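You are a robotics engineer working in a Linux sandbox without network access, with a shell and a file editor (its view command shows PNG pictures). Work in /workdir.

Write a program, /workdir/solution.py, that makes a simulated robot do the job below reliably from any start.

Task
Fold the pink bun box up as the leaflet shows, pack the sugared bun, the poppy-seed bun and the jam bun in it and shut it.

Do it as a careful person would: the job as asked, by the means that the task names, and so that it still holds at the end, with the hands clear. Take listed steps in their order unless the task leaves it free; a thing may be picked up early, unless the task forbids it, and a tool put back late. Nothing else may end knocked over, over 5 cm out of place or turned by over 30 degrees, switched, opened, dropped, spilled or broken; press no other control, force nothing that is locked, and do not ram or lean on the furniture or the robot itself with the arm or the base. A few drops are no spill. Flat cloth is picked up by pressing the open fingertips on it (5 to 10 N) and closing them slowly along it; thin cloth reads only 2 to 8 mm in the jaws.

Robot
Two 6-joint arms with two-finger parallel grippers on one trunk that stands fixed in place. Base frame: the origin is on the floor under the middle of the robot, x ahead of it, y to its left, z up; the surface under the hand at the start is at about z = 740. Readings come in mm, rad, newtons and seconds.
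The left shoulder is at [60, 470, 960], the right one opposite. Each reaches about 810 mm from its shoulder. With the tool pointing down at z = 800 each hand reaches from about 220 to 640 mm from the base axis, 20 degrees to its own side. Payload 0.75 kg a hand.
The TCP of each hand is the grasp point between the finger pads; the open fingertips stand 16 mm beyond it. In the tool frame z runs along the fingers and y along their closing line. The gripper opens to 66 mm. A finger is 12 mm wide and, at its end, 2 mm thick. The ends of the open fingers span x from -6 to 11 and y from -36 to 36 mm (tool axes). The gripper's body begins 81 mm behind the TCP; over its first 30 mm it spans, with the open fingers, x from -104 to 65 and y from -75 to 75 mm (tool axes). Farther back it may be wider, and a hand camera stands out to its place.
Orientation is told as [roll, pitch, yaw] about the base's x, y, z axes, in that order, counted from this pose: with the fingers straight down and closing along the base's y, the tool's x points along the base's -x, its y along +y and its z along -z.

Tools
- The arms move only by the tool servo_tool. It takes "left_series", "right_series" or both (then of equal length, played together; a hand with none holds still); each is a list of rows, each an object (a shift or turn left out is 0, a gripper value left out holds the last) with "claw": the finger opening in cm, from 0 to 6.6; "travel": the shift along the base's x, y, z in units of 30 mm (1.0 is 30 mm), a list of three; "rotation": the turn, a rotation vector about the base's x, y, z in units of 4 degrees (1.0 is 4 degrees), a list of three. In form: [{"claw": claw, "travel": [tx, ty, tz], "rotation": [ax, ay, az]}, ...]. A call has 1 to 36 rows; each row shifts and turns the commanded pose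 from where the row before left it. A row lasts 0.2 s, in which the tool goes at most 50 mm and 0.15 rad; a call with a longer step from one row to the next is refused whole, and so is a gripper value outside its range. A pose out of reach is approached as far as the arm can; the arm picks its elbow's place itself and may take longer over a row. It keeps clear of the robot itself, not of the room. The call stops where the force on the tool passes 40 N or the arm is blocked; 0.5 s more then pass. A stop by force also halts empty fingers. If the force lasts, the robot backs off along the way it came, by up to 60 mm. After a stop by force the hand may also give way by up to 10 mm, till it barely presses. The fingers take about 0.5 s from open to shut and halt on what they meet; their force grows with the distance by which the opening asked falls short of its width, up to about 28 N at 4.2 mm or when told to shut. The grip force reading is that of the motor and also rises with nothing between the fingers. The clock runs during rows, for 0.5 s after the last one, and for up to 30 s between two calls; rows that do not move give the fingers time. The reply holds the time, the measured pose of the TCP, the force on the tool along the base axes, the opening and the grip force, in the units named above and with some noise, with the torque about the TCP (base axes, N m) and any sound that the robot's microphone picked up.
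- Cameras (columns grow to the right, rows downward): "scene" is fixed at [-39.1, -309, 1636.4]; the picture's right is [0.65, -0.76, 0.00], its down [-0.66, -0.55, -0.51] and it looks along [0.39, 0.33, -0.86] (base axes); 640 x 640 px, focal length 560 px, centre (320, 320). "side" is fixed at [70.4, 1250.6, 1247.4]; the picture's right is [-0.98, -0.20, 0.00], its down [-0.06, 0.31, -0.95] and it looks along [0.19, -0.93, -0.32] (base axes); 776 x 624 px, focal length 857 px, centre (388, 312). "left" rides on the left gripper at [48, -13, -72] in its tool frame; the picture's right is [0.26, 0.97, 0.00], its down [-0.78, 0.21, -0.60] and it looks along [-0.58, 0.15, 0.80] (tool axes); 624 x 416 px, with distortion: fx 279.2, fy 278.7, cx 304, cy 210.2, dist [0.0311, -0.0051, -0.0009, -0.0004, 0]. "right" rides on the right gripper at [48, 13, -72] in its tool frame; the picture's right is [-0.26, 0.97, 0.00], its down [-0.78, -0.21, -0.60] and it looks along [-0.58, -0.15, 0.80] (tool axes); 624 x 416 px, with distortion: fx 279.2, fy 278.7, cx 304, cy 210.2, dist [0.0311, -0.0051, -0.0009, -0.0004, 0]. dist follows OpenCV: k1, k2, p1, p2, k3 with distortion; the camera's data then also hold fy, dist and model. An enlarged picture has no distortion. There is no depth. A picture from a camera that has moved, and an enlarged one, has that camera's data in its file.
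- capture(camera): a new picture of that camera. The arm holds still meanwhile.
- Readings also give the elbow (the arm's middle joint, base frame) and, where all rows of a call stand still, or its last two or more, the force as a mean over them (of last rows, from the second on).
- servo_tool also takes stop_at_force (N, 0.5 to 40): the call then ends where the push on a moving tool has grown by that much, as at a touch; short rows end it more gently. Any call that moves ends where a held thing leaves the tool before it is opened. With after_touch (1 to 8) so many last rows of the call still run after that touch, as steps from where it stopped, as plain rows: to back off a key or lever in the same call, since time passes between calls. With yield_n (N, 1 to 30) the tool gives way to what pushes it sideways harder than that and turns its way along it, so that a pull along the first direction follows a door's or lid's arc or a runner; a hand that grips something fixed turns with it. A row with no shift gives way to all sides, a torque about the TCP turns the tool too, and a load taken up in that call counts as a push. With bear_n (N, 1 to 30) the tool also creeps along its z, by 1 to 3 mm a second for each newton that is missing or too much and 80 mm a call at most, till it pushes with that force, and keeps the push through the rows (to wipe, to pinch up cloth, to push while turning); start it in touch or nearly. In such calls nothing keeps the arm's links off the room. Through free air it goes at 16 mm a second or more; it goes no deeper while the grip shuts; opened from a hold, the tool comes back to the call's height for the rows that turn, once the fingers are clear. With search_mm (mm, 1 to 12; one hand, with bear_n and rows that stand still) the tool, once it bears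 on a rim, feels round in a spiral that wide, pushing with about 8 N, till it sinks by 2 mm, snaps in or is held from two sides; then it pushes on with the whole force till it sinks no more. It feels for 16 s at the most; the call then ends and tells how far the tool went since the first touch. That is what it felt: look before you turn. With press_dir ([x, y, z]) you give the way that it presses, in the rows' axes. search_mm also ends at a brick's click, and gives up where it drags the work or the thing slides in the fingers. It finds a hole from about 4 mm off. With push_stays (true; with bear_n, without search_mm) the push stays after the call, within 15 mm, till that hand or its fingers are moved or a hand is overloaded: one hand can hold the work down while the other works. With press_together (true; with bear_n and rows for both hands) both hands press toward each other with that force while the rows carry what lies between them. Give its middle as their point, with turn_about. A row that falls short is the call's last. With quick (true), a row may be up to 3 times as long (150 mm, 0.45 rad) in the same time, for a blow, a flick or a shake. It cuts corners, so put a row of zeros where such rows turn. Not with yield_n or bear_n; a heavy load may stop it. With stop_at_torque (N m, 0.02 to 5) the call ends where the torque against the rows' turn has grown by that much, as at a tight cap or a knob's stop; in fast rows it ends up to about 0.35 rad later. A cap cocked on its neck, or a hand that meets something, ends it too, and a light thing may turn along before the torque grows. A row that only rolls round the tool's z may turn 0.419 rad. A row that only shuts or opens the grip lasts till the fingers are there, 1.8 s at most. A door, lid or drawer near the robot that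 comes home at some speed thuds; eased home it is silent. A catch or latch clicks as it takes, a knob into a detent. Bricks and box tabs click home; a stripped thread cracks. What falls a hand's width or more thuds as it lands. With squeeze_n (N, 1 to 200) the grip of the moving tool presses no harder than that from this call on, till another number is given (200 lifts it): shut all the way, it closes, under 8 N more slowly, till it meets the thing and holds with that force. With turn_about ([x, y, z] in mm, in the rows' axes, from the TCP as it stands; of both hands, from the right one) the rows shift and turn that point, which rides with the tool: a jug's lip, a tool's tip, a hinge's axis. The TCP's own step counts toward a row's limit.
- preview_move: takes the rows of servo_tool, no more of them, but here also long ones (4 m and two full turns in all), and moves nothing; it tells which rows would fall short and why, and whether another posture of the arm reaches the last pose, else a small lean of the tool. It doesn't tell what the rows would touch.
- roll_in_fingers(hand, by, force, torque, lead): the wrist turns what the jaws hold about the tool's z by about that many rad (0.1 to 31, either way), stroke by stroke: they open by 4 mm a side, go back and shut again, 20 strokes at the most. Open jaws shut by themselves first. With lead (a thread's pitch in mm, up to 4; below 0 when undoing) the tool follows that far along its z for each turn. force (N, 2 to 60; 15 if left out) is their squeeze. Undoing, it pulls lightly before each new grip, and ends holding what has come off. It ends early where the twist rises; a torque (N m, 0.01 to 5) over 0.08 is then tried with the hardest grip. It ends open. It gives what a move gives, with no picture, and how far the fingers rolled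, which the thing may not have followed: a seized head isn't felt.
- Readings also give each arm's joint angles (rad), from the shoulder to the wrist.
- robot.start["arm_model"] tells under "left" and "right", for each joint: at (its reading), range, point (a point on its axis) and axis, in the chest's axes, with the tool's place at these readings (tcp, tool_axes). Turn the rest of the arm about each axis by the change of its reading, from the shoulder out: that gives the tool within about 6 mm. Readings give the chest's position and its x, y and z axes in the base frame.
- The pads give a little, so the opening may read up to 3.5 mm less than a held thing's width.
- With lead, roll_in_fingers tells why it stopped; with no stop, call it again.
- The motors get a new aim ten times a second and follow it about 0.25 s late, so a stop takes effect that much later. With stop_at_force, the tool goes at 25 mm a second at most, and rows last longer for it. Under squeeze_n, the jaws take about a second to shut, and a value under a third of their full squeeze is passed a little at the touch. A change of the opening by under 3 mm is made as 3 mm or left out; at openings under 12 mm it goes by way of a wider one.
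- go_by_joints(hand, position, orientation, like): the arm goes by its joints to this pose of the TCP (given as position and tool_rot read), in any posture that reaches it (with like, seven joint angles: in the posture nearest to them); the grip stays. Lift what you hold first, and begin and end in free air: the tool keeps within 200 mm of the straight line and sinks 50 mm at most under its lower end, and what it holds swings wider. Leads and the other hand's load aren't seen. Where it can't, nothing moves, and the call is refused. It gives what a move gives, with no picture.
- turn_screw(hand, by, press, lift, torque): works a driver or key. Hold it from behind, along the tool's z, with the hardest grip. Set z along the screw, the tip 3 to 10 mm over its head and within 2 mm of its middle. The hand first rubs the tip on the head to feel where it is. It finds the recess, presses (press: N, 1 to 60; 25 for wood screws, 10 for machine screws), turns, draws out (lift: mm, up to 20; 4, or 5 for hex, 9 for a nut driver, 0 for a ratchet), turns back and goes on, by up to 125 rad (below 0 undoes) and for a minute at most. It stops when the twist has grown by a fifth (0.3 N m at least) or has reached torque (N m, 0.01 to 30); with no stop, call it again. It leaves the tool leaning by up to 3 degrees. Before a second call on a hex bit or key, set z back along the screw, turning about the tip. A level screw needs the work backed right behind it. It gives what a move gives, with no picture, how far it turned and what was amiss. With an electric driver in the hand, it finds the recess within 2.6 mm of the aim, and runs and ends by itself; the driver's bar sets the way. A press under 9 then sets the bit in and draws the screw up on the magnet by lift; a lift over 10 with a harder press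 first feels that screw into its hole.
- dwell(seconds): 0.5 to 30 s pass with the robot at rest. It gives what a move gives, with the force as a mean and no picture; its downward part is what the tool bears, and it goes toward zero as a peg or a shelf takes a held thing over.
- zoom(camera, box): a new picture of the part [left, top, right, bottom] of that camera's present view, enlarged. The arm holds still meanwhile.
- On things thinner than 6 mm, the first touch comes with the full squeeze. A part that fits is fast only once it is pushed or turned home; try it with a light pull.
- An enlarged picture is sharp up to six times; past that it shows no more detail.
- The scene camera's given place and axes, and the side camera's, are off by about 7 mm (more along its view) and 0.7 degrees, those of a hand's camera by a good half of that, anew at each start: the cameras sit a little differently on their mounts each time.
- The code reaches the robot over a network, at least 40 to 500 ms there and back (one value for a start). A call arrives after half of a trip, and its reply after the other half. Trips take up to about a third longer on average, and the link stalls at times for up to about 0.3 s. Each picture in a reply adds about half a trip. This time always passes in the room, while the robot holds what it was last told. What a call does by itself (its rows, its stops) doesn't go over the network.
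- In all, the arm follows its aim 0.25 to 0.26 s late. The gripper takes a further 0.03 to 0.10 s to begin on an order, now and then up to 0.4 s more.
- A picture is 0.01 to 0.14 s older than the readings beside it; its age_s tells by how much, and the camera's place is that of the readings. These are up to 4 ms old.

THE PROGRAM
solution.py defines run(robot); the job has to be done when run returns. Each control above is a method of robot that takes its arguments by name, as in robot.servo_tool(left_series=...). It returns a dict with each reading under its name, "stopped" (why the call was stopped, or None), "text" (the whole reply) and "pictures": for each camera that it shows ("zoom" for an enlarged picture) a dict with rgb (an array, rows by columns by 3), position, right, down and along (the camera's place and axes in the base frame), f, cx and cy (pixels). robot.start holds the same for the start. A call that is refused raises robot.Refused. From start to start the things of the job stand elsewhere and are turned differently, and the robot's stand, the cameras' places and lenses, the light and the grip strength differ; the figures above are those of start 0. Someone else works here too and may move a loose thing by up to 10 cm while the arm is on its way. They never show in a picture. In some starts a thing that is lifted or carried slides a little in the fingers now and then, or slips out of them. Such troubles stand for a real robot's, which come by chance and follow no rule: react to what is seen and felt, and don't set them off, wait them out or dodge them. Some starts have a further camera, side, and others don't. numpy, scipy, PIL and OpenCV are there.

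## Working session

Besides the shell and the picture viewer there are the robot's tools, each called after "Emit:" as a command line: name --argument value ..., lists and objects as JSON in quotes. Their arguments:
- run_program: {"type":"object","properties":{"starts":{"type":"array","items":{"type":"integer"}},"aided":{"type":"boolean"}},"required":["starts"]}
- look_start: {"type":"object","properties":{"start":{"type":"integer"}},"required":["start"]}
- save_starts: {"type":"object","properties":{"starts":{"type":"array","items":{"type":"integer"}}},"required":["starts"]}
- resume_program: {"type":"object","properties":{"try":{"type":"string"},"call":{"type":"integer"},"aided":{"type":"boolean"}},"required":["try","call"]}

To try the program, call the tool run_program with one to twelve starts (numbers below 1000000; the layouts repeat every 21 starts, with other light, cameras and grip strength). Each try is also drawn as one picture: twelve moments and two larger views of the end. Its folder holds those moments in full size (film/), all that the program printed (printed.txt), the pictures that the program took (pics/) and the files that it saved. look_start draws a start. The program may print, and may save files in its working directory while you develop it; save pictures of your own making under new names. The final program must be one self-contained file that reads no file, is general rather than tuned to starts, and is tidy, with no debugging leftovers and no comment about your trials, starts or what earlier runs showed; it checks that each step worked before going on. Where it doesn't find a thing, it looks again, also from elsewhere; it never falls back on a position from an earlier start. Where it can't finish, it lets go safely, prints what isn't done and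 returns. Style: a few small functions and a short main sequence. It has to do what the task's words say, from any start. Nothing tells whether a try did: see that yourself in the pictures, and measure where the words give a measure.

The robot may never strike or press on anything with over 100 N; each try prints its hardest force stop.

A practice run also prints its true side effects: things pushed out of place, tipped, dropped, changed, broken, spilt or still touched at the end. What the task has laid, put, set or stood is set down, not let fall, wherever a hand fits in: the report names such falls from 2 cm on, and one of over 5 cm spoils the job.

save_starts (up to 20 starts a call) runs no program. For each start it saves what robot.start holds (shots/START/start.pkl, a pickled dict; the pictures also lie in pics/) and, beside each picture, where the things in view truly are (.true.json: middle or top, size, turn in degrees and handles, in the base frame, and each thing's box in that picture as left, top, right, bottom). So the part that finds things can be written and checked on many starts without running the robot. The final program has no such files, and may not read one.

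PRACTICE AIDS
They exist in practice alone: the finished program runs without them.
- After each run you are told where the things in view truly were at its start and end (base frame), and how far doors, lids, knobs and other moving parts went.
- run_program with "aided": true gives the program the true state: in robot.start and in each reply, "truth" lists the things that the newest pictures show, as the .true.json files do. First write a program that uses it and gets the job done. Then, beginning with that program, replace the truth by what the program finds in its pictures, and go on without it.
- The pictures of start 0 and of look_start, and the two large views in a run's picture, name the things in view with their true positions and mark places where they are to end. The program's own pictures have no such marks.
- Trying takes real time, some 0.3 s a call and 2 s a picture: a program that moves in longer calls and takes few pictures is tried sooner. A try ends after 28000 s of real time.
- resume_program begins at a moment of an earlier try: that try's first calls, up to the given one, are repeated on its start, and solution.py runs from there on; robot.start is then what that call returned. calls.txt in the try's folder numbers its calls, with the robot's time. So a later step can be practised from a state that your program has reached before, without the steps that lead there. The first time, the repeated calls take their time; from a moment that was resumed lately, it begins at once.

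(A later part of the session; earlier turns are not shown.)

```bash
cd /workdir && cat dev/core.py dev/eye.py
```

```text
import cv2
import numpy as np
from scipy.ndimage import map_coordinates
from scipy.optimize import least_squares
from scipy.spatial.transform import Rotation

# Lengths are in mm, forces in N; angles are in degrees except for joints and rotation vectors.

TABLE = 740.0
UP = np.array([0.0, 0.0, 1.0])
DOWNWARD = np.diag([-1.0, 1.0, -1.0])


class Trouble(Exception):
    """A step cannot be done or did not work."""


def vec(*values):
    return np.array(values, float)


def unit(v):
    return v / (np.linalg.norm(v, axis=-1, keepdims=True) + 1e-12)


def rotation(v):
    return cv2.Rodrigues(np.asarray(v, float))[0]


def rotvec(R):
    return Rotation.from_matrix(R).as_rotvec()


def about(axis, degrees):
    return rotation(axis * np.radians(degrees))


def sind(degrees):
    return np.sin(np.radians(degrees))


def cosd(degrees):
    return np.cos(np.radians(degrees))


def between(a, b, degrees):
    """The direction that lies so many degrees from a toward b, the two being square to each other."""
    return a * cosd(degrees) + b * sind(degrees)


def aim(fingers, bulk):
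    """The tool's axes for fingers that point one way, with the hand's bulky side toward another."""
    z = unit(fingers)
    x = unit(z * (bulk @ z) - bulk)
    return np.array([x, np.cross(z, x), z]).T


# ---------------------------------------------------------------- arms

LINKS = np.array([[0, 0, 0], [59.55, 0, 299.7], [0, 0, 200], [0, 0, 100], [0, 0, 104.7], [0, 0, 95]])
JOINT_LOW = vec(-3.0, -1.78, 0.1, -3.0, -1.8, -3.0)
JOINT_HIGH = vec(3.0, 1.2, 3.05, 3.0, 2.15, 3.0)
RELAXED = vec(0, 0, 1.5, 0, 1.5, 0)
STIFFNESS = vec(65, 280, 250, 50, 75, 25)
TIP_X, TIP_Z = 3.8, 15.0


class Pose:
    """Where the point between the fingertips is to be, with the opening and the push to exert."""

    def __init__(self, tip, R, claw=None, push=(0, 0, 0)):
        self.tip, self.R, self.claw, self.push = np.array(tip, float), R, claw, np.array(push, float)

    def moved(self, shift=(0, 0, 0), claw=None, push=(0, 0, 0)):
        return Pose(self.tip + shift, self.R, self.claw if claw is None else claw, push)

    def drawn_back(self, distance):
        return self.moved(-self.R[:, 2] * distance)

    def toward(self, other, part):
        R = rotation(rotvec(other.R @ self.R.T) * part) @ self.R
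        return Pose(self.tip + (other.tip - self.tip) * part, R, self.claw + (other.claw - self.claw) * part,
                    self.push + (other.push - self.push) * part)


class Arm:
    """Kinematics of one arm, the errors of its readings, and the give of its joints."""

    def __init__(self, name, reply):
        self.name, self.side = name, 1 if name == 'left' else -1
        self.shoulder = vec(60, 470 * self.side, 960.2)
        self.axes = np.array([[0, 0, -1], [0, 1, 0], [0, 1, 0], [0, 0, -1], [0, 1, 0], [0, 0, -1]], float)
        self.axes[:, 2] *= self.side
        self.error = np.zeros((3, 6))
        self.bias = np.zeros(6)
        self.read(reply)
        self.aim = self.forward(self.q + self.sag(self.q))[:2]
        self.goal = self.pose()

    def read(self, reply):
        R = Rotation.from_euler('xyz', reply[self.name + '_tool_rot']).as_matrix() @ DOWNWARD
        self.reading = np.array(reply[self.name + '_position']), R
        joints = np.delete(reply[self.name + '_joint angles'], 2)
        p, Q, J = self.forward(joints)[:3]
        miss = np.r_[(self.reading[0] - p) / 1000, rotvec(R @ Q.T) * 0.1]
        J = J * vec(1, 1, 1, 0.1, 0.1, 0.1)[:, None]
        self.q = joints + np.linalg.solve(J.T @ J + 0.01 * np.eye(6), J.T @ miss)
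        self.width = reply[self.name + '_width']
        self.force = np.array(reply.get(self.name + '_mean force', reply[self.name + '_wrist_force']))

    def forward(self, q):
        p, R, points, axes = self.shoulder, np.eye(3), [], []
        for axis, angle, link in zip(self.axes, q, LINKS):
            points.append(p)
            axes.append(R @ axis)
            R = R @ rotation(axis * angle)
            p = p + R @ link
        points, axes = np.array(points), np.array(axes)
        return p, R, np.vstack([np.cross(axes, p - points).T / 1000, axes.T]), points

    def inverse(self, p, R, near):
        wrist = p - R[:, 2] * (LINKS[4, 2] + LINKS[5, 2]) - self.shoulder
        far, upper, fore = np.linalg.norm(wrist), np.linalg.norm(LINKS[1]), LINKS[2, 2] + LINKS[3, 2]
        if not 100 < far < upper + fore - 1:
            raise Trouble(f'a pose is out of the {self.name} arm\'s reach')
        heading, slope = np.arctan2(wrist[1], wrist[0]), np.arctan2(np.hypot(*wrist[:2]), wrist[2])
        lift = slope - np.arccos((upper ** 2 + far ** 2 - fore ** 2) / (2 * upper * far))
        lift -= np.arctan2(LINKS[1, 0], LINKS[1, 2])
        dip = slope + np.arccos((fore ** 2 + far ** 2 - upper ** 2) / (2 * fore * far))
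        M = (rotation([0, 0, heading]) @ rotation([0, dip, 0])).T @ R
        a, b, c = np.arctan2(M[1, 2], M[0, 2]), np.arccos(np.clip(M[2, 2], -1, 1)), np.arctan2(M[2, 1], -M[2, 0])
        options = np.array([[heading, lift, dip - lift, a, b, c], [heading, lift, dip - lift, a + np.pi, -b, c + np.pi]])
        options[:, [0, 3, 5]] *= -self.side
        options = near + (options - near + np.pi) % (2 * np.pi) - np.pi
        return options[np.argmin(np.abs(options - near).sum(1))]

    def weight(self, q):
        """Torque of the links' weight about each joint, in N m."""
        p, R, J, points = self.forward(q)
        centres = [(points[1] + points[2]) / 2, (points[2] + points[4]) / 2, points[4] * 0.45 + p * 0.55 - R[:, 0] * 12]
        torque = np.zeros(6)
        for centre, newtons, last in zip(centres, (7.8, 7.8, 8.8), (2, 3, 6)):
            torque[:last] += (np.cross(centre - points, -UP) * J[3:].T).sum(1)[:last] * newtons / 1000
        return torque

    def sag(self, q):
        return self.bias - self.weight(q) * vec(0, 2.1, 3.0, 8, 10, 0) / 1000

    def friction(self, q):
        return (vec(3.5, 3.5, 3.5, 3, 2.5, 5) + np.abs(self.weight(q)) * vec(0, 1.25, 1.6, 0, 0, 0)) / 1000

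    def correction(self, q, error=None):
        """Shift and turn from the tool's pose as read to its true one."""
        error = self.error if error is None else error
        p, _, J, _ = self.forward(q)
        twist = J @ error[0] + np.r_[error[1, 3:] + np.cross(error[1, :3], p - self.shoulder) / 1000, error[1, :3]]
        return twist[:3], rotation(twist[3:] / 1000)

    def pose(self):
        shift, turn = self.correction(self.q)
        R = turn @ self.reading[1]
        return Pose(self.reading[0] + shift + R @ vec(TIP_X, 0, TIP_Z), R, self.width)

    def joints_for(self, pose, near):
        tcp = pose.tip - pose.R @ vec(TIP_X, 0, TIP_Z)
        q = near
        for _ in range(2):
            shift, turn = self.correction(q)
            q = self.inverse(tcp - shift, turn.T @ pose.R, near)
        if (q < JOINT_LOW).any() or (q > JOINT_HIGH).any():
            raise Trouble(f'a pose is beyond the {self.name} arm\'s joints')
        return q

    def reaches(self, poses, spare=8):
        """Whether the arm can follow the poses, with a little to spare."""
        q = RELAXED
        try:
            for pose in poses:
                q = self.joints_for(pose.moved(unit(pose.tip - self.shoulder) * spare), q)
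        except Trouble:
            return False
        return True

    def rows(self, poses):
        """Servo rows through the poses, led ahead by what friction, weight and the push take away."""
        rows, q, lead = [], self.q, np.zeros(6)
        for pose in poses + [poses[-1], None]:
            if pose is None:
                pose, lead = poses[-1], lead * 0
            ahead = self.joints_for(pose, q)
            lead = np.where(np.abs(ahead - q) > 4e-4, np.sign(ahead - q), lead)
            q = ahead
            load = self.forward(q)[2][:3].T @ pose.push / STIFFNESS
            p, R = self.forward(q + lead * self.friction(q) + self.sag(q) + load)[:2]
            rows.append((p, R, pose.claw))
        self.goal, self.goal_q = poses[-1], q
        return rows


class Hands:
    """Moves both arms along paths of poses."""

    def __init__(self, robot):
        self.robot = robot
        self.arms = {name: Arm(name, robot.start) for name in ('left', 'right')}
        self.heard = ''

    def take(self, reply):
        for arm in self.arms.values():
            arm.read(reply)
        self.heard += ' '.join(line for line in reply['text'].lower().split('\n') if 'click' in line)
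        return reply

    def place(self, name, pose):
        """Go by the joints, which also makes the commanded pose known."""
        arm = self.arms[name]
        q = arm.joints_for(pose, RELAXED)
        p, R = arm.forward(q + arm.sag(q))[:2]
        angles = Rotation.from_matrix(R @ DOWNWARD).as_euler('xyz')
        self.take(self.robot.go_by_joints(hand=name, position=p.tolist(), orientation=angles.tolist(),
                                          like=np.insert(q, 2, 0).tolist()))
        arm.aim, arm.goal = (p, R), pose.moved(claw=arm.goal.claw)

    def sample(self, paths, step, turn):
        """Cut paths with equally many poses into steps that both hands take together."""
        last = {name: self.arms[name].goal for name in paths}
        steps = {name: [] for name in paths}
        for i in range(max(map(len, paths.values()))):
            ahead = {name: path[min(i, len(path) - 1)] for name, path in paths.items()}
            count = 1
            for name, pose in ahead.items():
                pose = ahead[name] = pose.moved(claw=last[name].claw if pose.claw is None else None, push=pose.push)
                count = max(count, np.linalg.norm(pose.tip - last[name].tip) / step,
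                            np.degrees(np.linalg.norm(rotvec(pose.R @ last[name].R.T))) / turn,
                            abs(pose.claw - last[name].claw) / 22, np.linalg.norm(pose.push - last[name].push) / 5)
            count = int(np.ceil(count - 1e-6))
            for name, pose in ahead.items():
                steps[name] += [last[name].toward(pose, (k + 1) / count) for k in range(count)]
            last = ahead
        return steps

    def move(self, paths, step=25, turn=6, **options):
        """Follow the paths, given by hand as a pose or a list of poses. Tells why it was stopped, if it was."""
        paths = {name: path if isinstance(path, list) else [path] for name, path in paths.items()}
        aims = {name: self.arms[name].rows(poses) for name, poses in self.sample(paths, step, turn).items()}
        series = {name + '_series': [] for name in aims}
        for row in zip(*aims.values()):
            shifts = [(p - self.arms[name].aim[0], rotvec(R @ self.arms[name].aim[1].T))
                      for name, (p, R, _) in zip(aims, row)]
            parts = int(max(max(np.linalg.norm(d) / 49, np.linalg.norm(w) / 0.147) for d, w in shifts)) + 1
            for name, (p, R, claw), (d, w) in zip(aims, row, shifts):
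                series[name + '_series'] += [{'travel': (d / 30 / parts).tolist(), 'claw': float(np.clip(claw / 10, 0, 6.6)),
                                              'rotation': (np.degrees(w) / 4 / parts).tolist()}] * parts
                self.arms[name].aim = p, R
        for i in range(0, len(next(iter(series.values()))), 36):
            reply = self.take(self.robot.servo_tool(**{key: rows[i:i + 36] for key, rows in series.items()}, **options))
            if 'out of reach' in reply['text']:
                raise Trouble('an arm cannot go where it has to')
            if reply['stopped']:
                for name in aims:
                    arm = self.arms[name]
                    arm.aim, arm.goal = arm.forward(arm.q + arm.sag(arm.q))[:2], arm.pose().moved(claw=arm.goal.claw)
                return reply['stopped']
        return None

    def grip(self, name, claw, squeeze=200):
        self.take(self.robot.servo_tool(**{name + '_series': [{'claw': claw / 10}]}, squeeze_n=squeeze))
        self.arms[name].goal.claw = claw

    def wait(self, seconds):
        self.take(self.robot.dwell(seconds=seconds))

    def settle(self, paths, within=1.0, **options):
        """Move through free air, then creep up on the last poses until the readings agree."""
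        stopped = self.move(paths, **options)
        for _ in range(4):
            off = {name: self.arms[name].goal for name in paths
                   if np.linalg.norm(self.arms[name].pose().tip - self.arms[name].goal.tip) > within}
            if stopped or not off:
                break
            for name in off:
                arm = self.arms[name]
                arm.bias += np.clip(arm.goal_q - arm.q, -0.01, 0.01) * 0.35
            stopped = self.move(off)
        return stopped


# ---------------------------------------------------------------- the box

# The blank's own frame: u runs from the front wall to the lid, v to the left.
# Each panel: parent, a point of its crease, the way it extends from there, and its outline (for v >= 0).
MIDDLE_PANELS = {
    'base': (None, (0, 0), (1, 0), [(53.5, 0), (53.5, 105.7), (-53.5, 105.7), (-53.5, 0)]),
    'front': ('base', (-53.5, 0), (-1, 0), [(-53.5, 0), (-53.5, 103.5), (-114.7, 103.5), (-114.7, 10.6), (-111, 9.9),
                                            (-107.3, 7.5), (-104.9, 4), (-104.1, 0)]),
    'back': ('base', (53.5, 0), (1, 0), [(115.4, 0), (115.4, 103.5), (53.5, 103.5), (53.5, 0)]),
    'lid': ('back', (115.4, 0), (1, 0), [(220, 0), (220, 98), (115.4, 98), (115.4, 0)]),
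    'tuck': ('lid', (220, 0), (1, 0), [(276, 0), (276, 73), (274.4, 80.5), (269.5, 87), (262.5, 91.3), (255, 93),
                                       (220, 93), (220, 0)]),
}
SIDE_PANELS = {
    'wing': ('lid', 98, [(215, 98), (195.5, 150.6), (162.3, 150.6), (149, 142.6), (137.5, 133.5), (128.2, 123.5),
                         (121.8, 113.5), (118.9, 106), (117, 98)]),
    'back ear': ('back', 103.5, [(113.4, 103.5), (112, 126.5), (97.5, 151.8), (61, 151.8), (55.3, 148.5), (55.3, 103.5)]),
    'front ear': ('front', 103.5, [(-55.3, 103.5), (-55.3, 148.5), (-61, 151.8), (-97.5, 151.8), (-112, 126.5),
                                   (-113.4, 103.5)]),
    'outer': ('base', 105.7, [(53.8, 105.7), (53.8, 167.8), (-53.8, 167.8), (-53.8, 105.7)]),
    'top': ('outer', 167.8, [(51, 167.8), (51, 172.9), (-51, 172.9), (-51, 167.8)]),
    'inner': ('top', 172.9, [(50.8, 172.9), (48, 231), (38, 231), (36.5, 232.8), (20, 232.8), (18, 231), (-18, 231),
                             (-20, 232.8), (-36.5, 232.8), (-38, 231), (-48, 231), (-50.8, 172.9)]),
}
SIDES = {'left': 1, 'right': -1}
CARD = 1.8


def panel_table():
    panels = {name: (parent, vec(*at, 0), vec(*out, 0), np.array(half + [(u, -v) for u, v in half[-2:0:-1]], float))
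              for name, (parent, at, out, half) in MIDDLE_PANELS.items()}
    for side, s in SIDES.items():
        for name, (parent, v, outline) in SIDE_PANELS.items():
            parent = parent if parent in MIDDLE_PANELS else f'{side} {parent}'
            panels[f'{side} {name}'] = parent, vec(0, v * s, 0), vec(0, s, 0), (np.array(outline) * [1, s])[::s]
    return panels


PANELS = panel_table()
NAMES = list(PANELS)
CREASES = NAMES[1:]


def outline_samples(spacing=4.0):
    """Points along all panels' outlines: their panel, place and outward direction."""
    samples = []
    for index, (_, _, _, outline) in enumerate(PANELS.values()):
        for a, b in zip(outline, np.roll(outline, -1, 0)):
            count = max(1, int(np.linalg.norm(b - a) / spacing))
            out = unit(vec(b[1] - a[1], a[0] - b[0], 0))
            samples += [(index, np.r_[a + (b - a) * (k + 0.5) / count, 0], out) for k in range(count)]
    return [np.array(column) for column in zip(*samples)]


def panel_masks():
    masks = np.zeros((len(PANELS), 600, 600), np.uint8)
    for mask, (_, _, _, outline) in zip(masks, PANELS.values()):
        cv2.fillPoly(mask, [np.round((outline + 300) * 8).astype(np.int32)], 1, shift=3)
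    return masks.astype(bool)


EDGE_PANEL, EDGE_POINT, EDGE_OUT = outline_samples()
MASKS = panel_masks()


class Box:
    """The box at a place (x, y, heading) with its creases folded by the given angles."""

    def __init__(self, place, angles):
        self.place, self.angles = np.array(place, float), dict(angles)
        self.R, self.origin = about(UP, place[2]), vec(place[0], place[1], TABLE)
        self.u, self.v = self.R[:, 0], self.R[:, 1]
        frames = {'base': (self.R, self.origin + UP * CARD / 2)}
        for name in CREASES:
            parent, at, out, _ = PANELS[name]
            turn, (R, p) = rotation(vec(out[1], -out[0], 0) * np.radians(self.angles[name])), frames[parent]
            frames[name] = R @ turn, p + R @ (at - turn @ at)
        self.turns, self.shifts = (np.array(column) for column in zip(*frames.values()))

    def at(self, u, v, height=0.0):
        return self.origin + self.R @ vec(u, v, height)

    def on(self, panel, u, v, off=0.0):
        index = NAMES.index(panel)
        return self.shifts[index] + self.turns[index] @ vec(u, v, off)

    def folded(self, angles):
        return Box(self.place, {**self.angles, **angles})

    def points(self, panels, flat):
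        return np.einsum('nij,nj->ni', self.turns[panels], flat) + self.shifts[panels]

    def hits(self, eye, rays):
        """The nearest panel that each ray meets, or -1."""
        eyes, rays = np.einsum('kji,kj->ki', self.turns, eye - self.shifts), rays @ self.turns
        far = -eyes[:, None, 2] / np.where(np.abs(rays[..., 2]) > 1e-9, rays[..., 2], 1e-9)
        cell = np.clip(eyes[:, None, :2] + rays[..., :2] * far[..., None] + 300.5, 0, 599).astype(int)
        far = np.where(MASKS[np.arange(len(PANELS))[:, None], cell[..., 1], cell[..., 0]] & (far > 0), far, np.inf)
        return np.where(np.isfinite(far.min(0)), far.argmin(0), -1)


# ---------------------------------------------------------------- seeing

class Picture:
    """A picture with its lens, the camera's place as told, and maps of what is pink and what is the robot."""

    def __init__(self, data, camera, arm=None):
        self.camera, self.rgb = camera, data['rgb']
        self.f, self.centre = vec(data['f'], data.get('fy', data['f'])), vec(data['cx'], data['cy'])
        self.dist = np.array(data.get('dist', [0] * 5), float)
        U, _, V = np.linalg.svd(np.array([data['right'], data['down'], data['along']]).T)
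        self.told = np.array(data['position'], float), U @ V
        self.q, self.reading = (arm.q, arm.reading) if arm else (None, None)
        self.colour = cv2.GaussianBlur(self.rgb.astype(np.float32), (0, 0), 0.7)
        self.grey = self.colour.mean(2)
        self.pink = (self.colour[..., 0] - self.colour[..., 1]) / (self.grey + 15)
        dark = ((self.grey < 58) & (self.pink < 0.2)).astype(np.uint8)
        self.dark = cv2.dilate(cv2.morphologyEx(dark, cv2.MORPH_OPEN, np.ones((4, 4))), np.ones((3, 3)))

    def project(self, points, view):
        d = (points - view[0]) @ view[1]
        x, y = np.moveaxis(d[..., :2] / np.maximum(d[..., 2:], 10), -1, 0)
        k1, k2, p1, p2, _ = self.dist
        r = np.minimum(x * x + y * y, 3)
        gain = 1 + k1 * r + k2 * r * r
        return self.centre + self.f * np.stack([x * gain + 2 * p1 * x * y + p2 * (r + 2 * x * x),
                                                y * gain + p1 * (r + 2 * y * y) + 2 * p2 * x * y], -1)

    def rays(self, pixels, view):
        K = np.array([[self.f[0], 0, self.centre[0]], [0, self.f[1], self.centre[1]], [0, 0, 1]])
        flat = cv2.undistortPoints(np.asarray(pixels, float).reshape(-1, 1, 2), K, self.dist)[:, 0]
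        return unit(np.c_[flat, np.ones(len(flat))] @ view[1].T)

    def across(self, points, along, outward, view):
        """Where edge points show, and the outward normals of their edges in the picture."""
        pixels = self.project(points, view)
        normals = unit(self.project(points + along, view) - pixels)[:, ::-1] * [1, -1]
        return pixels, normals * np.sign(((self.project(points + outward, view) - pixels) * normals).sum(1))[:, None]

    def steps(self, image, pixels, normals, span):
        """How much the image falls at each half pixel along the normals, and where the robot is in the way."""
        offsets = np.arange(-span - 3, span + 3.01, 0.5)
        where = np.moveaxis((pixels[:, None] + normals[:, None] * offsets[:, None])[..., ::-1], -1, 0)
        kernel = -np.exp(-(np.arange(-6, 7) / 3) ** 2 / 2) * np.arange(-6, 7)
        fall = cv2.filter2D(map_coordinates(image, where, order=1, mode='nearest'), -1, kernel[None] / kernel[:6].sum())
        hidden = cv2.dilate(map_coordinates(self.dark, where, order=0, cval=1), np.ones((1, 13)))
        return offsets[6:-6], fall[:, 6:-6], hidden[:, 6:-6] > 0


def strongest(offsets, strength):
    """The offset and height of each row's peak, the nearer ones preferred."""
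    best = np.clip(np.argmax(strength * (1 - 0.5 * (offsets / offsets[-1]) ** 2), 1), 1, len(offsets) - 2)
    a, b, c = (strength[np.arange(len(best)), best + k] for k in (-1, 0, 1))
    return offsets[best] + 0.25 * np.clip((a - c) / np.minimum(a - 2 * b + c, -1e-6), -2, 2), b


def finger_edges(width):
    """Points on the edges of the two fingers in the tool's frame, with directions along and out of them."""
    edges = []
    for s in (1, -1):
        inner, outer = vec(-1.07, s * width / 2, 16), vec(8.7, s * (width / 2 + 2.3), 16)
        edges += [(inner + vec(k, 0, 0), vec(1, 0, 0), vec(0, -s, 1)) for k in np.linspace(1.5, 8.3, 5)]
        for start, along, out in ((inner, vec(-0.359, s * 0.098, -1), vec(-1, -s, 0)),
                                  (outer, vec(0.201, s * 0.43, -1), vec(1, s * 0.3, 0))):
            edges += [(start + along * k, along, out) for k in np.linspace(2, 30, 10)]
    return [np.array(column) for column in zip(*edges)]


# One estimate holds the errors of both arms and the scene camera, the present picture's own error, and the box.
ERRORS = {'left': slice(0, 18), 'right': slice(18, 36), 'scene': slice(36, 42)}
SHAKE, PLACE, FOLDS = slice(42, 48), slice(48, 51), slice(51, 67)
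ARM_DOUBT = [25] * 6 + [8, 8, 8, 4, 4, 4] + [5, 5, 5, 4, 4, 4]


class Eyes:
    """Keeps the estimate up to date from the edges seen in pictures."""

    def __init__(self, hands):
        self.hands, self.robot = hands, hands.robot
        self.x = np.zeros(67)
        self.P = np.diag(vec(*ARM_DOUBT, *ARM_DOUBT, 12, 12, 12, 8, 8, 12, *[1] * 6, 10, 10, 3, *[0.3] * 16) ** 2)

    @property
    def box(self):
        return self.box_of(self.x)

    @staticmethod
    def box_of(x):
        return Box(x[PLACE], zip(CREASES, x[FOLDS]))

    def forget(self, part, doubt, value=None):
        self.P[part, :] = self.P[:, part] = 0
        index = np.arange(len(self.x))[part]
        self.P[index, index] = np.square(doubt)
        if value is not None:
            self.x[part] = value

    def expect(self, crease, angle, doubt):
        self.forget(FOLDS.start + CREASES.index(crease), doubt, angle)

    def loosen(self, shift, turn):
        self.P[PLACE, PLACE] += np.diag(vec(shift, shift, turn) ** 2)

    def shoot(self, camera):
        return Picture(self.robot.capture(camera=camera)['pictures'][camera], camera, self.hands.arms.get(camera))

    def view(self, picture, x=None, mount_only=False):
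        """The true place and axes of the picture's camera."""
        x = self.x if x is None else x
        error, (p, R) = x[ERRORS[picture.camera]].reshape(-1, 6), picture.told
        own = error[-1] + (0 if mount_only else x[SHAKE])
        p, R = p + R @ own[3:], R @ rotation(own[:3] / 1000)
        if picture.q is None or mount_only:
            return p, R
        shift, turn = self.hands.arms[picture.camera].correction(picture.q, error)
        return picture.reading[0] + shift + turn @ (p - picture.reading[0]), turn @ R

    def fit(self, match, free, spans):
        """Bring the estimate into line with matched edges. Gives it, its covariance and the remaining misses."""
        x, free = self.x.copy(), np.concatenate([np.arange(len(self.x))[part] for part in free])
        for span in spans:
            misses = match(x, span)
            miss, J = misses(x), []
            for i in free:
                J.append((misses(x + 0.1 * (np.arange(len(x)) == i)) - miss) / 0.1)
            J, noise = np.array(J).T, 0.6 + span / 4
            target, step = J @ (x - self.x)[free] - miss, (x - self.x)[free]
            for _ in range(6):
                weight = 1 / (noise ** 2 + (target - J @ step) ** 2 * 2) / 2
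                H = J.T @ (J * weight[:, None])
                gain = self.P[:, free] @ np.linalg.inv(np.eye(len(free)) + H @ self.P[np.ix_(free, free)])
                x = self.x + gain @ (J.T @ (weight * target))
                step = (x - self.x)[free]
        P = self.P - gain @ H @ self.P[free]
        return x, (P + P.T) / 2, target - J @ step

    def adopt(self, x, P):
        self.x, self.P = x, P
        for name, arm in self.hands.arms.items():
            arm.error = x[ERRORS[name]].reshape(3, 6)

    def find_fingers(self, picture, width):
        """The outline of the fingers tells how the camera sits on the hand."""
        p, R = picture.reading
        points, along, out = (column @ R.T for column in finger_edges(width))

        def match(x, span):
            pixels, normals = picture.across(points + p, along, out, self.view(picture, x, True))
            offsets, fall, _ = picture.steps(np.minimum(picture.grey, 150), pixels, normals, span)
            found, height = strongest(offsets, -fall)
            seen, targets = height > 8, pixels + normals * found[:, None]
            return lambda y: ((picture.project(points + p, self.view(picture, y, True)) - targets) * normals).sum(1)[seen]

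        mount = ERRORS[picture.camera].stop
        x, P, miss = self.fit(match, [slice(mount - 6, mount)], (30, 20, 10, 5, 3, 3))
        if (np.abs(miss) < 1).sum() < 30:
            return False
        self.adopt(x, P)
        return True

    def outline(self, picture, x):
        """The box's edge points that stand against the background, on whichever face lies outermost."""
        box, view = self.box_of(x), self.view(picture, x)
        turns = box.turns[EDGE_PANEL]
        points, out = box.points(EDGE_PANEL, EDGE_POINT), np.einsum('nij,nj->ni', turns, EDGE_OUT)
        pixels, normals = picture.across(points, np.cross(turns[..., 2], out), out, view)
        face = np.sign(((picture.project(points + turns[..., 2], view) - pixels) * normals).sum(1))
        keep = np.flatnonzero(((pixels > 0) & (pixels < picture.grey.shape[::-1])).all(1) & ((points - view[0]) @ view[1][:, 2] > 30))
        if len(keep):
            margin = (1.5 + 1.5 * picture.f[0] / np.linalg.norm(points - view[0], axis=1))[keep, None] * normals[keep]
            inside, beyond = (box.hits(view[0], picture.rays(pixels[keep] + k * margin, view)) for k in (-1, 1))
            keep = keep[(inside == EDGE_PANEL[keep]) & (beyond < 0)]
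        flat = EDGE_POINT[keep] + face[keep, None] * UP * CARD / 2
        return EDGE_PANEL[keep], flat, picture.project(box.points(EDGE_PANEL[keep], flat), view), normals[keep]

    def track(self, picture, spans=(24, 16, 10, 6, 3, 3)):
        """Fit the box's outline. Tells whether enough of it was found where it should be."""
        self.forget(SHAKE, vec(1.5, 1.5, 1.5, 0.4, 0.4, 0.4), 0)
        self.shown = 0

        def match(x, span):
            panels, flat, pixels, normals = self.outline(picture, x)
            if not len(panels):
                return lambda y: np.zeros(1)
            offsets, fall, hidden = picture.steps(picture.pink, pixels, normals, span)
            found, height = strongest(offsets, fall * ~hidden)
            free = ~hidden[:, len(offsets) // 2]
            seen, self.shown = free & (height > 0.08), free.sum()
            panels, flat, targets, normals = panels[seen], flat[seen], (pixels + normals * found[:, None])[seen], normals[seen]
            return lambda y: ((picture.project(self.box_of(y).points(panels, flat), self.view(picture, y)) - targets) * normals).sum(1)

        x, P, miss = self.fit(match, [ERRORS[picture.camera], SHAKE, PLACE, FOLDS], spans)
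        self.good = (np.abs(miss) < 1.5).sum()
        if self.good < max(30, 0.6 * self.shown):
            return False
        self.adopt(x, P)
        return True

    def search(self, pictures, reach, turn):
        """Try the box, folded as it is, at all places within reach of the estimate, and keep the best."""
        box, probes = self.box, []
        for picture in pictures:
            view = self.view(picture)
            points = np.vstack([box.points(EDGE_PANEL, EDGE_POINT + EDGE_OUT * k)[::7] for k in (-14, 14)])
            points = points[points[:, 2] > TABLE - 2]
            pink = np.where(picture.dark, 0, np.where(picture.pink > 0.13, 1, -1))
            expected = np.where(box.hits(view[0], points - view[0]) >= 0, 1, -1)
            probes.append((picture, view, (points - box.origin) @ box.R, expected, np.pad(pink, 1)))
        best = box.place
        for reach, step, turn, notch in ((reach, 16, turn, 8), (16, 4, 8, 2)):
            shifts = np.mgrid[-reach:reach + 1:step, -reach:reach + 1:step, 0:1].reshape(3, -1).T + vec(*best[:2], TABLE)
            scores = {}
            for heading in best[2] + np.arange(-turn, turn + 1, notch):
                score = 0
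                for picture, view, points, expected, pink in probes:
                    pixels = picture.project(shifts[:, None] + points @ about(UP, heading).T, view)
                    cell = np.clip(pixels + 1.5, 0, vec(*pink.shape[::-1]) - 1).astype(int)
                    seen = pink[cell[..., 1], cell[..., 0]]
                    score = score + (seen + 0.5 * np.abs(seen)) @ expected
                scores[(*shifts[score.argmax(), :2], heading)] = score.max()
            best = vec(*max(scores, key=scores.get))
        self.forget(PLACE, vec(12, 12, 4), best)
```

```bash
cd /workdir && cat dev/rig.py dev/ops.py dev/dbg.py dev/s5.py dev/s7.py
```

```text
# ---------------------------------------------------------------- moving about the box

OTHER = {'left': 'right', 'right': 'left'}


class Rig:
    """The hands and the eyes, with the moves that all steps share."""

    def __init__(self, robot):
        self.robot, self.hands = robot, Hands(robot)
        self.arms, self.move, self.eyes = self.hands.arms, self.hands.move, Eyes(self.hands)

    @property
    def box(self):
        return self.eyes.box

    def travel(self, name, pose, back=70):
        """Go to a pose by way of one drawn back along the fingers."""
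        self.hands.place(name, pose.drawn_back(back))
        self.hands.settle({name: pose})

    def retreat(self, name, back=80):
        goal = self.arms[name].goal
        self.move({name: [goal.drawn_back(3), goal.drawn_back(back)]})

    def park(self, name):
        self.hands.place(name, Pose(vec(270, 400 * SIDES[name], 1020), DOWNWARD))

    def first_in_reach(self, name, paths):
        """The first of the paths that the arm can follow."""
        for index, path in enumerate(paths):
            if self.arms[name].reaches([path[0].drawn_back(70)] + path):
                return index
        raise Trouble(f'the {name} hand cannot reach its work')

    def look(self, name):
        picture = self.eyes.shoot(name)
        found = self.eyes.track(picture)
        dbg_look(self, picture, found)
        return found

    def locate(self, name):
        """Look at the box, and search for it if it is not where it was."""
        if self.look(name):
            return
        pictures = [self.eyes.shoot(name), self.eyes.shoot('scene')]
        self.eyes.search(pictures, 112, 40)
        if not self.eyes.track(pictures[0]):
            raise Trouble('the box is not to be seen')

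    def pressing(self, name, box, u, v):
        """The pose in which a hand presses on the flat card, leaning to its own side."""
        inward = -SIDES[name] * box.v
        return Pose(box.at(u, v, CARD + 2.7), aim(between(-UP, inward, 33), inward), 14)

    def hold(self, name, u=22, v=84, push=18):
        pose = self.pressing(name, self.box, u, v * SIDES[name])
        self.travel(name, pose.moved(UP * 6))
        self.move({name: pose.moved(push=-UP * push)}, step=3)

    def drag(self, place, push=7):
        """Slide the box to a place with a hand on either end."""
        start, spots = self.box, {}
        for name, s in SIDES.items():
            options = [(30, v * s) for v in (84, 135, 200, 0)]
            paths = [[self.pressing(name, box, *spot) for box in (start, Box(place, start.angles))] for spot in options]
            spots[name] = options[self.first_in_reach(name, paths)]
            self.travel(name, self.pressing(name, start, *spots[name]).moved(UP * 6))

        def poses(where, height, force):
            return {name: self.pressing(name, Box(where, start.angles), *spot).moved(UP * height, push=-UP * force)
                    for name, spot in spots.items()}

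        def line():
            left, right = (arm.pose().tip for arm in self.arms.values())
            return (left + right) / 2, np.degrees(np.arctan2(*(left - right)[1::-1]))

        self.move(poses(start.place, 0, push), step=3)
        (middle, heading), reached, target = line(), start.place, vec(*place)
        for _ in range(3):
            way = [poses(reached + (target - reached) * k / 6, 0, push) for k in range(1, 7)]
            self.move({name: [step[name] for step in way] for name in spots}, step=8, turn=2)
            now, turn = line()[0], line()[1] - heading
            reached = np.r_[(now + about(UP, turn) @ (start.origin - middle))[:2], start.place[2] + turn]
            log('drag', reached, self.robot.folds())
            if (np.abs(place - reached) < (5, 5, 2)).all():
                break
            target = target + (place - reached)
        self.move(poses(reached, 8, 0))
        self.move({name: pose.drawn_back(90) for name, pose in poses(reached, 8, 0).items()})
        self.eyes.forget(PLACE, vec(6, 6, 3), reached)
        for name in SIDES:
            self.locate(name)


def survey(rig):
    """Find the blank, and look at it from several sides with each hand to learn where the hands truly are."""
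    eyes = rig.eyes
    pictures = [Picture(rig.robot.start['pictures'][name], name, rig.arms.get(name)) for name in ('left', 'right', 'scene')]
    for picture in pictures[:2]:
        eyes.find_fingers(picture, 66)
    eyes.x[PLACE] = 380, 150, 0
    eyes.search(pictures, 256, 64)
    for picture in pictures:
        eyes.track(picture)
    rig.park('right')
    for name, arm in rig.arms.items():
        for u, v, height, swing, lean in ((-90, 0, 170, -25, 10), (-40, 90, 110, -60, 0), (-60, -60, 90, 3, 25),
                                          (-110, 20, 60, -25, 0), (60, 40, 130, -35, -15)):
            spot = rig.box.at(u, v * arm.side, height)
            out = unit((spot - arm.shoulder) * [1, 1, 0])
            views = [[Pose(spot - out * back, about(np.cross(out, UP), lean + min(back / 4, 20))
                           @ about(UP, swing * arm.side) @ DOWNWARD, 66)] for back in range(0, 400, 20)]
            rig.move({name: views[rig.first_in_reach(name, views)]}, step=45, turn=8)
            rig.look(name)
        rig.park(name)


# ---------------------------------------------------------------- folding

def pinch_path(box, edge, out, bulk, tilt, top):
    """One pad finds a flat flap's edge while the other fingertip presses on the card; then the hand rocks back."""
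    out, bulk = box.R @ out, box.R @ bulk

    def tilted(angle):
        return between(out, UP, angle) * 33, aim(between(-UP, out, angle), bulk)

    def finding(angle, gap, height=0, down=0, inward=0):
        half, R = tilted(angle)
        return Pose(box.at(*edge, height) + out * gap - half, R, 66, -UP * down - out * inward)

    def rocking(angle):
        half, R = tilted(angle)
        return Pose(box.at(*edge, CARD) - out * 67 + half, R, 52, -UP * 22)

    return ([finding(-4, 4, 12), finding(-4, 4, 5), finding(-4, 3, 0, 3), finding(-4, -1, 0, 3, 2),
             finding(tilt, -1, 0, 3, 1), finding(tilt, -1, 0, 22)],
            [rocking(angle) for angle in np.arange(tilt + 0.5, 3, 0.5)], [rocking(angle) for angle in np.linspace(6, top, 5)])


def pinch_up(rig, name, crease, edge, bulk, top):
    """Raise a flap's edge off the table."""
    out, arm = PANELS[crease][2], rig.arms[name]
    rig.travel(name, pinch_path(rig.box, edge, out, bulk, 0, top)[0][0])
    for tilt in (-1.2, -0.6, -1.8, -1.2):
        rig.locate(name)
        find, lift, rock = pinch_path(rig.box, edge, out, bulk, tilt, top)
        rig.hands.settle({name: find[1]})
        rig.move({name: find[2:]}, step=2)
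        rig.hands.grip(name, 52, 6); st(rig, 'squeezed', name)
        rig.move({name: lift})
        held = arm.width > 56
        if held:
            rig.move({name: rock}, turn=4, squeeze_n=12); st(rig, 'rocked', name)
            rig.hands.wait(2)
        rig.hands.grip(name, 66)
        rig.move({name: [arm.goal.moved(UP * 8 + rig.box.R @ out * 8), find[0].moved(UP * 40)]})
        rig.eyes.expect(crease, held * (top * 0.55 - 4), 6)
        rig.eyes.loosen(4, 2)
        rig.locate(name); st(rig, 'free', name)
        if rig.box.angles[crease] > 4:
            return
        rig.move({name: find[0]})
    raise Trouble(f'the {crease} does not come up')


def sweep_path(box, crease, edge, bulk, end, leans, pitch):
    """One pad takes a flap's raised edge along and lays the flap over."""
    _, at, out, _ = PANELS[crease]
    length, start = (vec(*edge, 0) - at) @ out, box.angles[crease]
    hinge, out, bulk = box.at(*(edge - out[:2] * length), CARD / 2), box.R @ out, box.R @ bulk
    below = min((length * sind(start) - 0.5) / sind(84 - leans[0]), 0.3 * length)

    def pad(angle, gap=0, press=0, height=0):
        lean = np.interp(angle, (50, 178), leans)
        R = aim(between(between(-UP, -out, lean), bulk, pitch), bulk)
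        outer, along = R[:, 1] * np.sign(R[:, 1] @ out), between(out, UP, angle)
        depth = np.interp(angle, (50 - leans[0], 80 - leans[0], 178), (below, 0.3 * length, 0.42 * length))
        point = hinge + along * length - between(out, UP, max(angle, 84 - lean)) * depth + out * gap
        point[2] = max(point[2], TABLE + 4.9 * abs(R[2, 0]) + 2.3 * abs(outer[2]) + CARD * 2 * angle / 180) + height
        claw = np.interp(angle, (90, 140), (66, 36))
        return Pose(point - outer * claw / 2, R, claw, -along * press)

    return [pad(start, 7, 0, 10), pad(start, 6)] + [pad(a, 0, np.interp(a, (40, 70), (3, 0))) for a in np.linspace(start, end, 14)]


def sweep_over(rig, name, crease, edge, bulk, end=178, hold=1):
    options = (((2, 2), 0), ((2, 30), 0), ((14, 30), 0), ((14, 30), 20), ((20, 45), 22), ((28, 48), 30))
    if crease != 'front':
        options = options[2:]
    choice = options[rig.first_in_reach(name, [sweep_path(rig.box, crease, edge, bulk, end, *option) for option in options])]
    rig.travel(name, sweep_path(rig.box, crease, edge, bulk, end, *choice)[0])
    rig.locate(name)
    path = sweep_path(rig.box, crease, edge, bulk, end, *choice); log(choice)
    rig.hands.settle({name: path[1]})
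    steps(rig, name, path[2:], step=8)
    rig.hands.wait(hold)
    rig.move({name: [pose.moved(UP * 3) for pose in path[:6:-1]] + [path[6].moved(UP * 50)]}, step=15)
    rig.eyes.expect(crease, 90, 8)
    rig.eyes.loosen(2, 1)
    rig.look(name); st(rig, 'done', name)


def straddle(leading, trailing, R):
    """The pose with one pad at a point, and the other so far from it along the closing line (a vector)."""
    return Pose(leading + trailing / 2, R, np.linalg.norm(trailing))


def roll_path(hinge, out, inward, fingers, bulk, radius):
    """One finger sweeps a standing flap round its crease while the other backs the panel that bears it."""
    R = aim(fingers, bulk)
    path = []
    for angle in (-55, -20, 10, 40, 70, 100, 125, 145, 160, 168):
        point = between(out, inward, angle) * radius
        behind = np.interp(angle, (100, 160, 176), (14, 4, 1))
        path.append(straddle(hinge + point, -inward * max(point @ inward + behind, 2), R))
    return path


def clamp_pose(box, name):
    inward = -SIDES[name] * box.v
    wall = between(-box.u, UP, box.angles['front'])
    return Pose(box.on('front', -53.5 - 36, 58 * SIDES[name]), aim(between(-wall, inward, 33), inward), 30)


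def clamp_front(rig, name):
    """Take the standing front wall between the fingers and press it on the table."""
    rig.travel(name, clamp_pose(rig.box, name).drawn_back(45))
    rig.locate(name)
    pose = clamp_pose(rig.box, name)
    rig.hands.settle({name: pose})
    rig.hands.grip(name, 0)
    rig.move({name: pose.moved(claw=0, push=-UP * 10)}); st(rig, 'clamped', name)


def roll_ear(rig, side):
    def paths():
        box = rig.box
        out, inward = box.v * SIDES[side], box.turns[NAMES.index('front')][:, 2]
        hinge = box.on('front', -53.5 - 28, 103.5 * SIDES[side])
        return [roll_path(hinge, out, inward, between(-between(-box.u, UP, box.angles['front']), -out, lean), -out, 29)
                for lean in (28, 38)]

    choice = rig.first_in_reach(side, paths())
    rig.travel(side, paths()[choice][0].drawn_back(45))
    rig.locate(side)
    path = paths()[choice]; log(choice)
    rig.hands.settle({side: path[0]})
    steps(rig, side, path[1:], step=10)
    rig.move({side: [path[-1].moved(rig.box.u * 20, 66), path[-1].moved(rig.box.u * 20 + UP * 60, 66)]})
    rig.eyes.expect(f'{side} front ear', 92, 8)
    rig.eyes.loosen(2, 1)
    rig.look(side); st(rig, 'done', side)


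def crank_path(box, end=87):
    """The jaws hold the left back ear and carry it round the back wall's crease, pressing the box on the table."""
    def pose(angle, press):
        point = box.folded({'back': angle, 'left back ear': 90}).on('left back ear', 53.5 + 9, 103.5 + 40)
        R = aim(between(-UP, box.u, np.interp(angle, (0, 56, 75), (-32, 24, 26))), -box.u)
        return Pose(point, R, 0, -UP * press - box.u * np.interp(angle, (0, 8, 30), (0, 4, 0)))

    return [pose(angle, np.interp(angle, (0, 8, 30, 60, 82, 91), (12, 22, 12, 9, 9, 9))) for angle in np.linspace(0, end, 12)]


def raise_back(rig):
    rig.travel('left', crank_path(rig.box)[0].moved(UP * 45, 50), 15)
    rig.locate('left')
    path = crank_path(rig.box)
    rig.hands.settle({'left': [path[0].moved(UP * 30, 36), path[0].moved(claw=30)]})
    rig.hands.grip('left', 0); st(rig, 'gripped', 'left')
    steps(rig, 'left', path, step=4)
    rig.eyes.expect('left back ear', 90, 3)
    rig.eyes.expect('back', 90, 3)
    rig.eyes.loosen(3, 2)


# How a side wall is rolled: the leading fingertip (outward from the crease, height), lean, pitch and opening.
WALL_ROLL = [(136, 16, 25, 0, 2), (135, 4, 25, 0, 2), (124, 4, 25, 0, 2), (120, 16, 25, 0, 2), (114, 30, 25, 3, 2), (98, 50, 25, 6, 2),
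             (82, 56, 25, 8, 2), (72, 12, 25, 10, 12), (62, 26, 25, 14, 12), (50, 38, 25, 18, 12), (35, 48, 25, 23, 12), (18, 54, 25, 28, 12),
             (3, 58, 28, 31, 12), (-6, 77, 32, 32, 18), (-18, 76, 32, 33, 24), (-20, 66, 28, 34, 25), (-19, 56, 22, 35, 22),
             (-16, 46, 15, 36, 18), (-13, 34, 8, 37, 14), (-11, 24, 4, 38, 12)]


def wall_path(box, side):
    out, path = box.v * SIDES[side], []
    for far, height, lean, pitch, claw in WALL_ROLL:
        R = aim(between(between(-UP, -out, lean), box.u, pitch), box.u)
        path.append(straddle(box.at(8, 105.7 * SIDES[side], height) + out * far, between(out, -UP, lean) * claw, R))
    return path


def roll_wall(rig, side):
    rig.travel(side, wall_path(rig.box, side)[0].moved(UP * 60, 66), 30)
    rig.locate(side)
    path = wall_path(rig.box, side)
    rig.hands.settle({side: [path[0].moved(UP * 30), path[1]]})
    steps(rig, side, path[2:], step=8, turn=4)
    rig.hands.grip(side, 0); st(rig, 'shut', side)


# ---------------------------------------------------------------- dev only
import pickle, time
from PIL import Image
np.set_printoptions(precision=1, suppress=True, linewidth=220)
LOG = open('log.txt', 'w')
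def log(*a): print(*a, file=LOG, flush=True)
QUIET = ('.png', 'stops so far', 'stopped in row', 'taken', 'joints allow', 'of its own')
SHORT = {'front wall': 'front', 'back wall': 'back', 'tuck flap': 'tuck'}
class Spy:
    """Wraps the robot, keeps the truth."""
    def __init__(s, robot):
        s._r = robot; s.start = robot.start; s.Refused = robot.Refused; s.truth = {}; s.n = 0; s.calls = 0; s.t = 0; s.fresh = []; s.note(robot.start)
    def note(s, r):
        s.t = r.get('time', s.t)
        if 'truth' in r: s.fresh = []
        for t in r.get('truth', []):
            k = t['name'].replace('pink bun box', '').strip() or 'box'
            k = SHORT.get(k, k).replace('outer wall', 'outer').replace('wall top', 'top').replace('inner wall', 'inner').replace('lid wing', 'wing')
            s.truth[k] = t; s.fresh.append(k)
        for l in r.get('text', '').split('\n'):
            if l.strip() and not l.startswith(('left_', 'right_', 'time', 'chest', 'truth', '[', '{')) and not any(w in l for w in QUIET) or any(w in l.lower() for w in ('click', 'sound', 'hear')): log('  TEXT', s.t, l[:300])
        for k in r:
            if not k.startswith(('left', 'right', 'chest', 'time', 'text', 'truth', 'pictures', 'stopped', 'arm_model', 'taken')) and 'times' not in k: log('  KEY', k, str(r[k])[:100])
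        if r.get('stopped'): log('  STOP', s.t, str(r['stopped'])[:150])
        if 'left_position' in r: s.last = r
        return r
    def __getattr__(s, k):
        def f(**kw):
            s.calls += 1
            return s.note(getattr(s._r, k)(**kw))
        return f
    def folds(s):
        b = s.truth.get('box')
        if not b: return ''
        ab = lambda k: ''.join(w[0] for w in k.split()) if ' ' in k else k
        return f"{b['centre']} {b['yaw'] + 90:.0f} t{b['tilt']} " + ' '.join(f"{ab(k)}{'' if k in s.fresh else '?'}={s.truth[k]['now']:.0f}" for k in CREASES if k in s.truth and abs(s.truth[k]['now']) > 0.6)
    def save(s, name, rgb):
        s.n += 1; Image.fromarray(rgb).save(f'v{s.n:02d}_{name}.png')
    def snap(s, name, p=None, half=200, cam=None):
        cam = cam or CAM[0]
        c = s.start['pictures'].get(cam) if 'pictures' in s.start else None
        if c is None:
            if not hasattr(s, '_' + cam) or callable(getattr(s, '_' + cam)): s.__dict__['_' + cam] = s.capture(camera=cam)['pictures'][cam]
            c = s.__dict__['_' + cam]
        d = np.array(p) - c['position']; z = d @ c['along']; k = half * c['f'] / z; Hh, W = c['rgb'].shape[:2]
        u, v = c['cx'] + c['f'] * (d @ c['right']) / z, c['cy'] + c['f'] * (d @ c['down']) / z
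        b = [int(max(0, u - k)), int(max(0, v - k * .75)), int(min(W, u + k)), int(min(Hh, v + k * .75))]
        s.save(name, s.zoom(camera=cam, box=b)['pictures']['zoom']['rgb'])
def overlay(E, pic):
    im = pic.rgb.copy(); box = E.box; view = E.view(pic)
    for i, (_, _, _, o) in enumerate(PANELS.values()):
        P = box.points(np.full(len(o), i), np.c_[o, np.zeros(len(o))])
        if ((P - view[0]) @ view[1][:, 2]).min() > 20: cv2.polylines(im, [np.round(pic.project(P, view) * 8).astype(np.int32)], True, (0, 255, 255), 1, cv2.LINE_AA, 3)
    return im
def st(rig, tag, *hs):
    b = rig.box; out = []
    for h in hs:
        a = rig.arms[h]; p = a.pose()
        out.append(f"{h[0]} tip{(p.tip - b.origin) @ b.R} off{(p.tip - a.goal.tip) @ b.R} F{a.force @ b.R} w{a.width}")
    log(f'{tag} t={rig.robot.t:.0f}', *out, '|', rig.robot.folds())
SAVE_LOOKS = [False]
def ab(k): return ''.join(w[0] for w in k.split()) if ' ' in k else k
def dbg_look(rig, pic, found):
    if not found or SAVE_LOOKS[0]:
        b = rig.box
        log('   look', pic.camera, found, rig.eyes.good, '/', rig.eyes.shown, b.place, ' '.join(f'{ab(k)}={a:.0f}' for k, a in b.angles.items() if abs(a) > 1.5))
        if not found or SAVE_LOOKS[0] > 1: rig.robot.save('look', overlay(rig.eyes, pic))
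FINE = [False]; CAM = ['side']
def steps(rig, name, path, snaps=(), **kw):
    if not FINE[0]:
        stop = rig.move({name: path}, **kw); st(rig, 'path', name); return stop
    rig.robot.capture(camera='side')
    for i, p in enumerate(path):
        stop = rig.move({name: p}, **kw); st(rig, f' {i}', name)
        if i in snaps or (FINE[0] is not True and i in FINE[0]): rig.robot.snap(f'p{i}', p.tip + UP * 20, 120)
        if stop: return stop
def cheat(rig):
    for c in ('scene', 'side'): rig.robot.capture(camera=c)
    T = rig.robot.truth
    for k in CREASES:
        if k in T and abs(T[k]['now'] - rig.box.angles[k]) > 4: rig.eyes.expect(k, T[k]['now'], 1.5)
    b = T['box']; p = vec(*b['centre'][:2], b['yaw'] + 90)
    if np.abs(p - rig.box.place).max() > 4: log('CHEAT place', p, rig.box.place); rig.eyes.forget(PLACE, vec(2, 2, 1), p)
    log('TRUE', rig.robot.folds())
def checkpoint(rig, name):
    cheat(rig)
    rig.hands.take(rig.robot.dwell(seconds=0.5))
    state = dict(name=name, calls=rig.robot.calls, eyes={k: v for k, v in vars(rig.eyes).items() if k not in ('hands', 'robot')}, truth=rig.robot.truth,
                 rig={k: v for k, v in vars(rig).items() if k not in ('hands', 'robot', 'arms', 'move', 'eyes')},
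                 arms={n: {**vars(a), 'goal': vars(a.goal)} for n, a in rig.arms.items()})
    pickle.dump(state, open(f'ck_{name}.pkl', 'wb')); log('CHECKPOINT', name, rig.robot.calls)
def stages(robot, steps, until=None):
    import base64, traceback
    robot = Spy(robot); rig = Rig(robot); names = [n for n, _ in steps]; first = 0
    if RESUME:
        state = pickle.loads(base64.b64decode(RESUME)); first = names.index(state['name']) + 1
        vars(rig.eyes).update(state['eyes']); vars(rig).update(state['rig']); robot.calls = state['calls']; robot.truth = state['truth']
        for n, a in rig.arms.items(): vars(a).update(state['arms'][n]); a.goal = Pose(**a.goal)
    try:
        for n, f in steps[first:]:
            log('==', n); f(rig); checkpoint(rig, n)
            if n == until: break
    except Exception:
        log(traceback.format_exc()[-700:])
        try: robot.snap('fail', rig.box.at(0, 0, 70), 260)
        except Exception: pass
    return rig
RESUME = None

X, Y = vec(1, 0, 0), vec(0, 1, 0)
def s_survey(rig):
    survey(rig)
    for _ in range(2):
        if abs(rig.box.place[2]) > 4 or abs(rig.box.place[1] - Y0) > 10: rig.drag(vec(345, Y0, 0)); st(rig, 'dragged', 'left')
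    rig.park('right')
def s_pinch(rig):
    SAVE_LOOKS[0] = 1
    pinch_up(rig, 'left', 'left inner', (0, 231), X, 35)
    pinch_up(rig, 'left', 'left back ear', (79, 151.8), X, 38)
    pinch_up(rig, 'left', 'right back ear', (79, -151.8), X, 38)
    pinch_up(rig, 'left', 'right inner', (0, -231), X, 35)
    pinch_up(rig, 'left', 'front', (-114.7, 22), Y, 28)
def s_front(rig):
    SAVE_LOOKS[0] = 1
    rig.hold('right', 26, 76, 26)
    sweep_over(rig, 'left', 'front', (-114.7, 22), Y, 150, 8)
def s_lbe(rig):
    sweep_over(rig, 'left', 'left back ear', (79, 151.8), X)
def s_rbe(rig):
    SAVE_LOOKS[0] = 1
    rig.retreat('right'); rig.retreat('left', 30)
    rig.hold('left', 26, 76, 26)
    sweep_over(rig, 'right', 'right back ear', (79, -151.8), X)
def s_rfe(rig):
    SAVE_LOOKS[0] = 1
    rig.retreat('right', 60); rig.retreat('left', 90)
    clamp_front(rig, 'left')
    roll_ear(rig, 'right')
def s_crank(rig):
    rig.hands.grip('left', 30); rig.retreat('left'); rig.park('right')
    raise_back(rig)
def s_rwall(rig):
    FINE[0] = (11, 14, 16)
    CAM[0] = 'scene'
    assert rig.robot.truth['back']['now'] > 80
    roll_wall(rig, 'right')
    rig.robot.snap('right', rig.box.at(0, 0, 60), 200)
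Y0 = 190
STEPS = [('survey', s_survey), ('pinch', s_pinch), ('front', s_front), ('lbe', s_lbe), ('rbe', s_rbe), ('rfe', s_rfe), ('crank', s_crank),
 ('rwall', s_rwall)]
def run(robot):
    stages(robot, STEPS)
def s_seat(rig):
    CAM[0] = 'scene'
    side = 'right'; arm = rig.arms[side]
    def probe(tag):
        rig.robot.capture(camera='scene'); st(rig, tag, side)
    rig.eyes.forget(PLACE, vec(1, 1, 1), vec(355, 201, -5))
    rig.robot.snap('open', rig.box.at(28, -98, 5), 30)
    rig.hands.grip(side, 0); probe('shut')
    rig.robot.snap('shut', rig.box.at(28, -98, 5), 30)
    for c in ('left', 'right'):
        pic = rig.eyes.shoot(c); rig.robot.save(c, pic.rgb)
    u, v = pic.project(rig.box.at(28, -100, 3), rig.eyes.view(pic)); log(u, v)
    rig.robot.snap('ltab', rig.box.at(28, 228, 14), 25)
    rig.robot.snap('ltab', rig.box.at(28, 228, 14), 25, 'side')
STEPS += [('seat', s_seat)]
```

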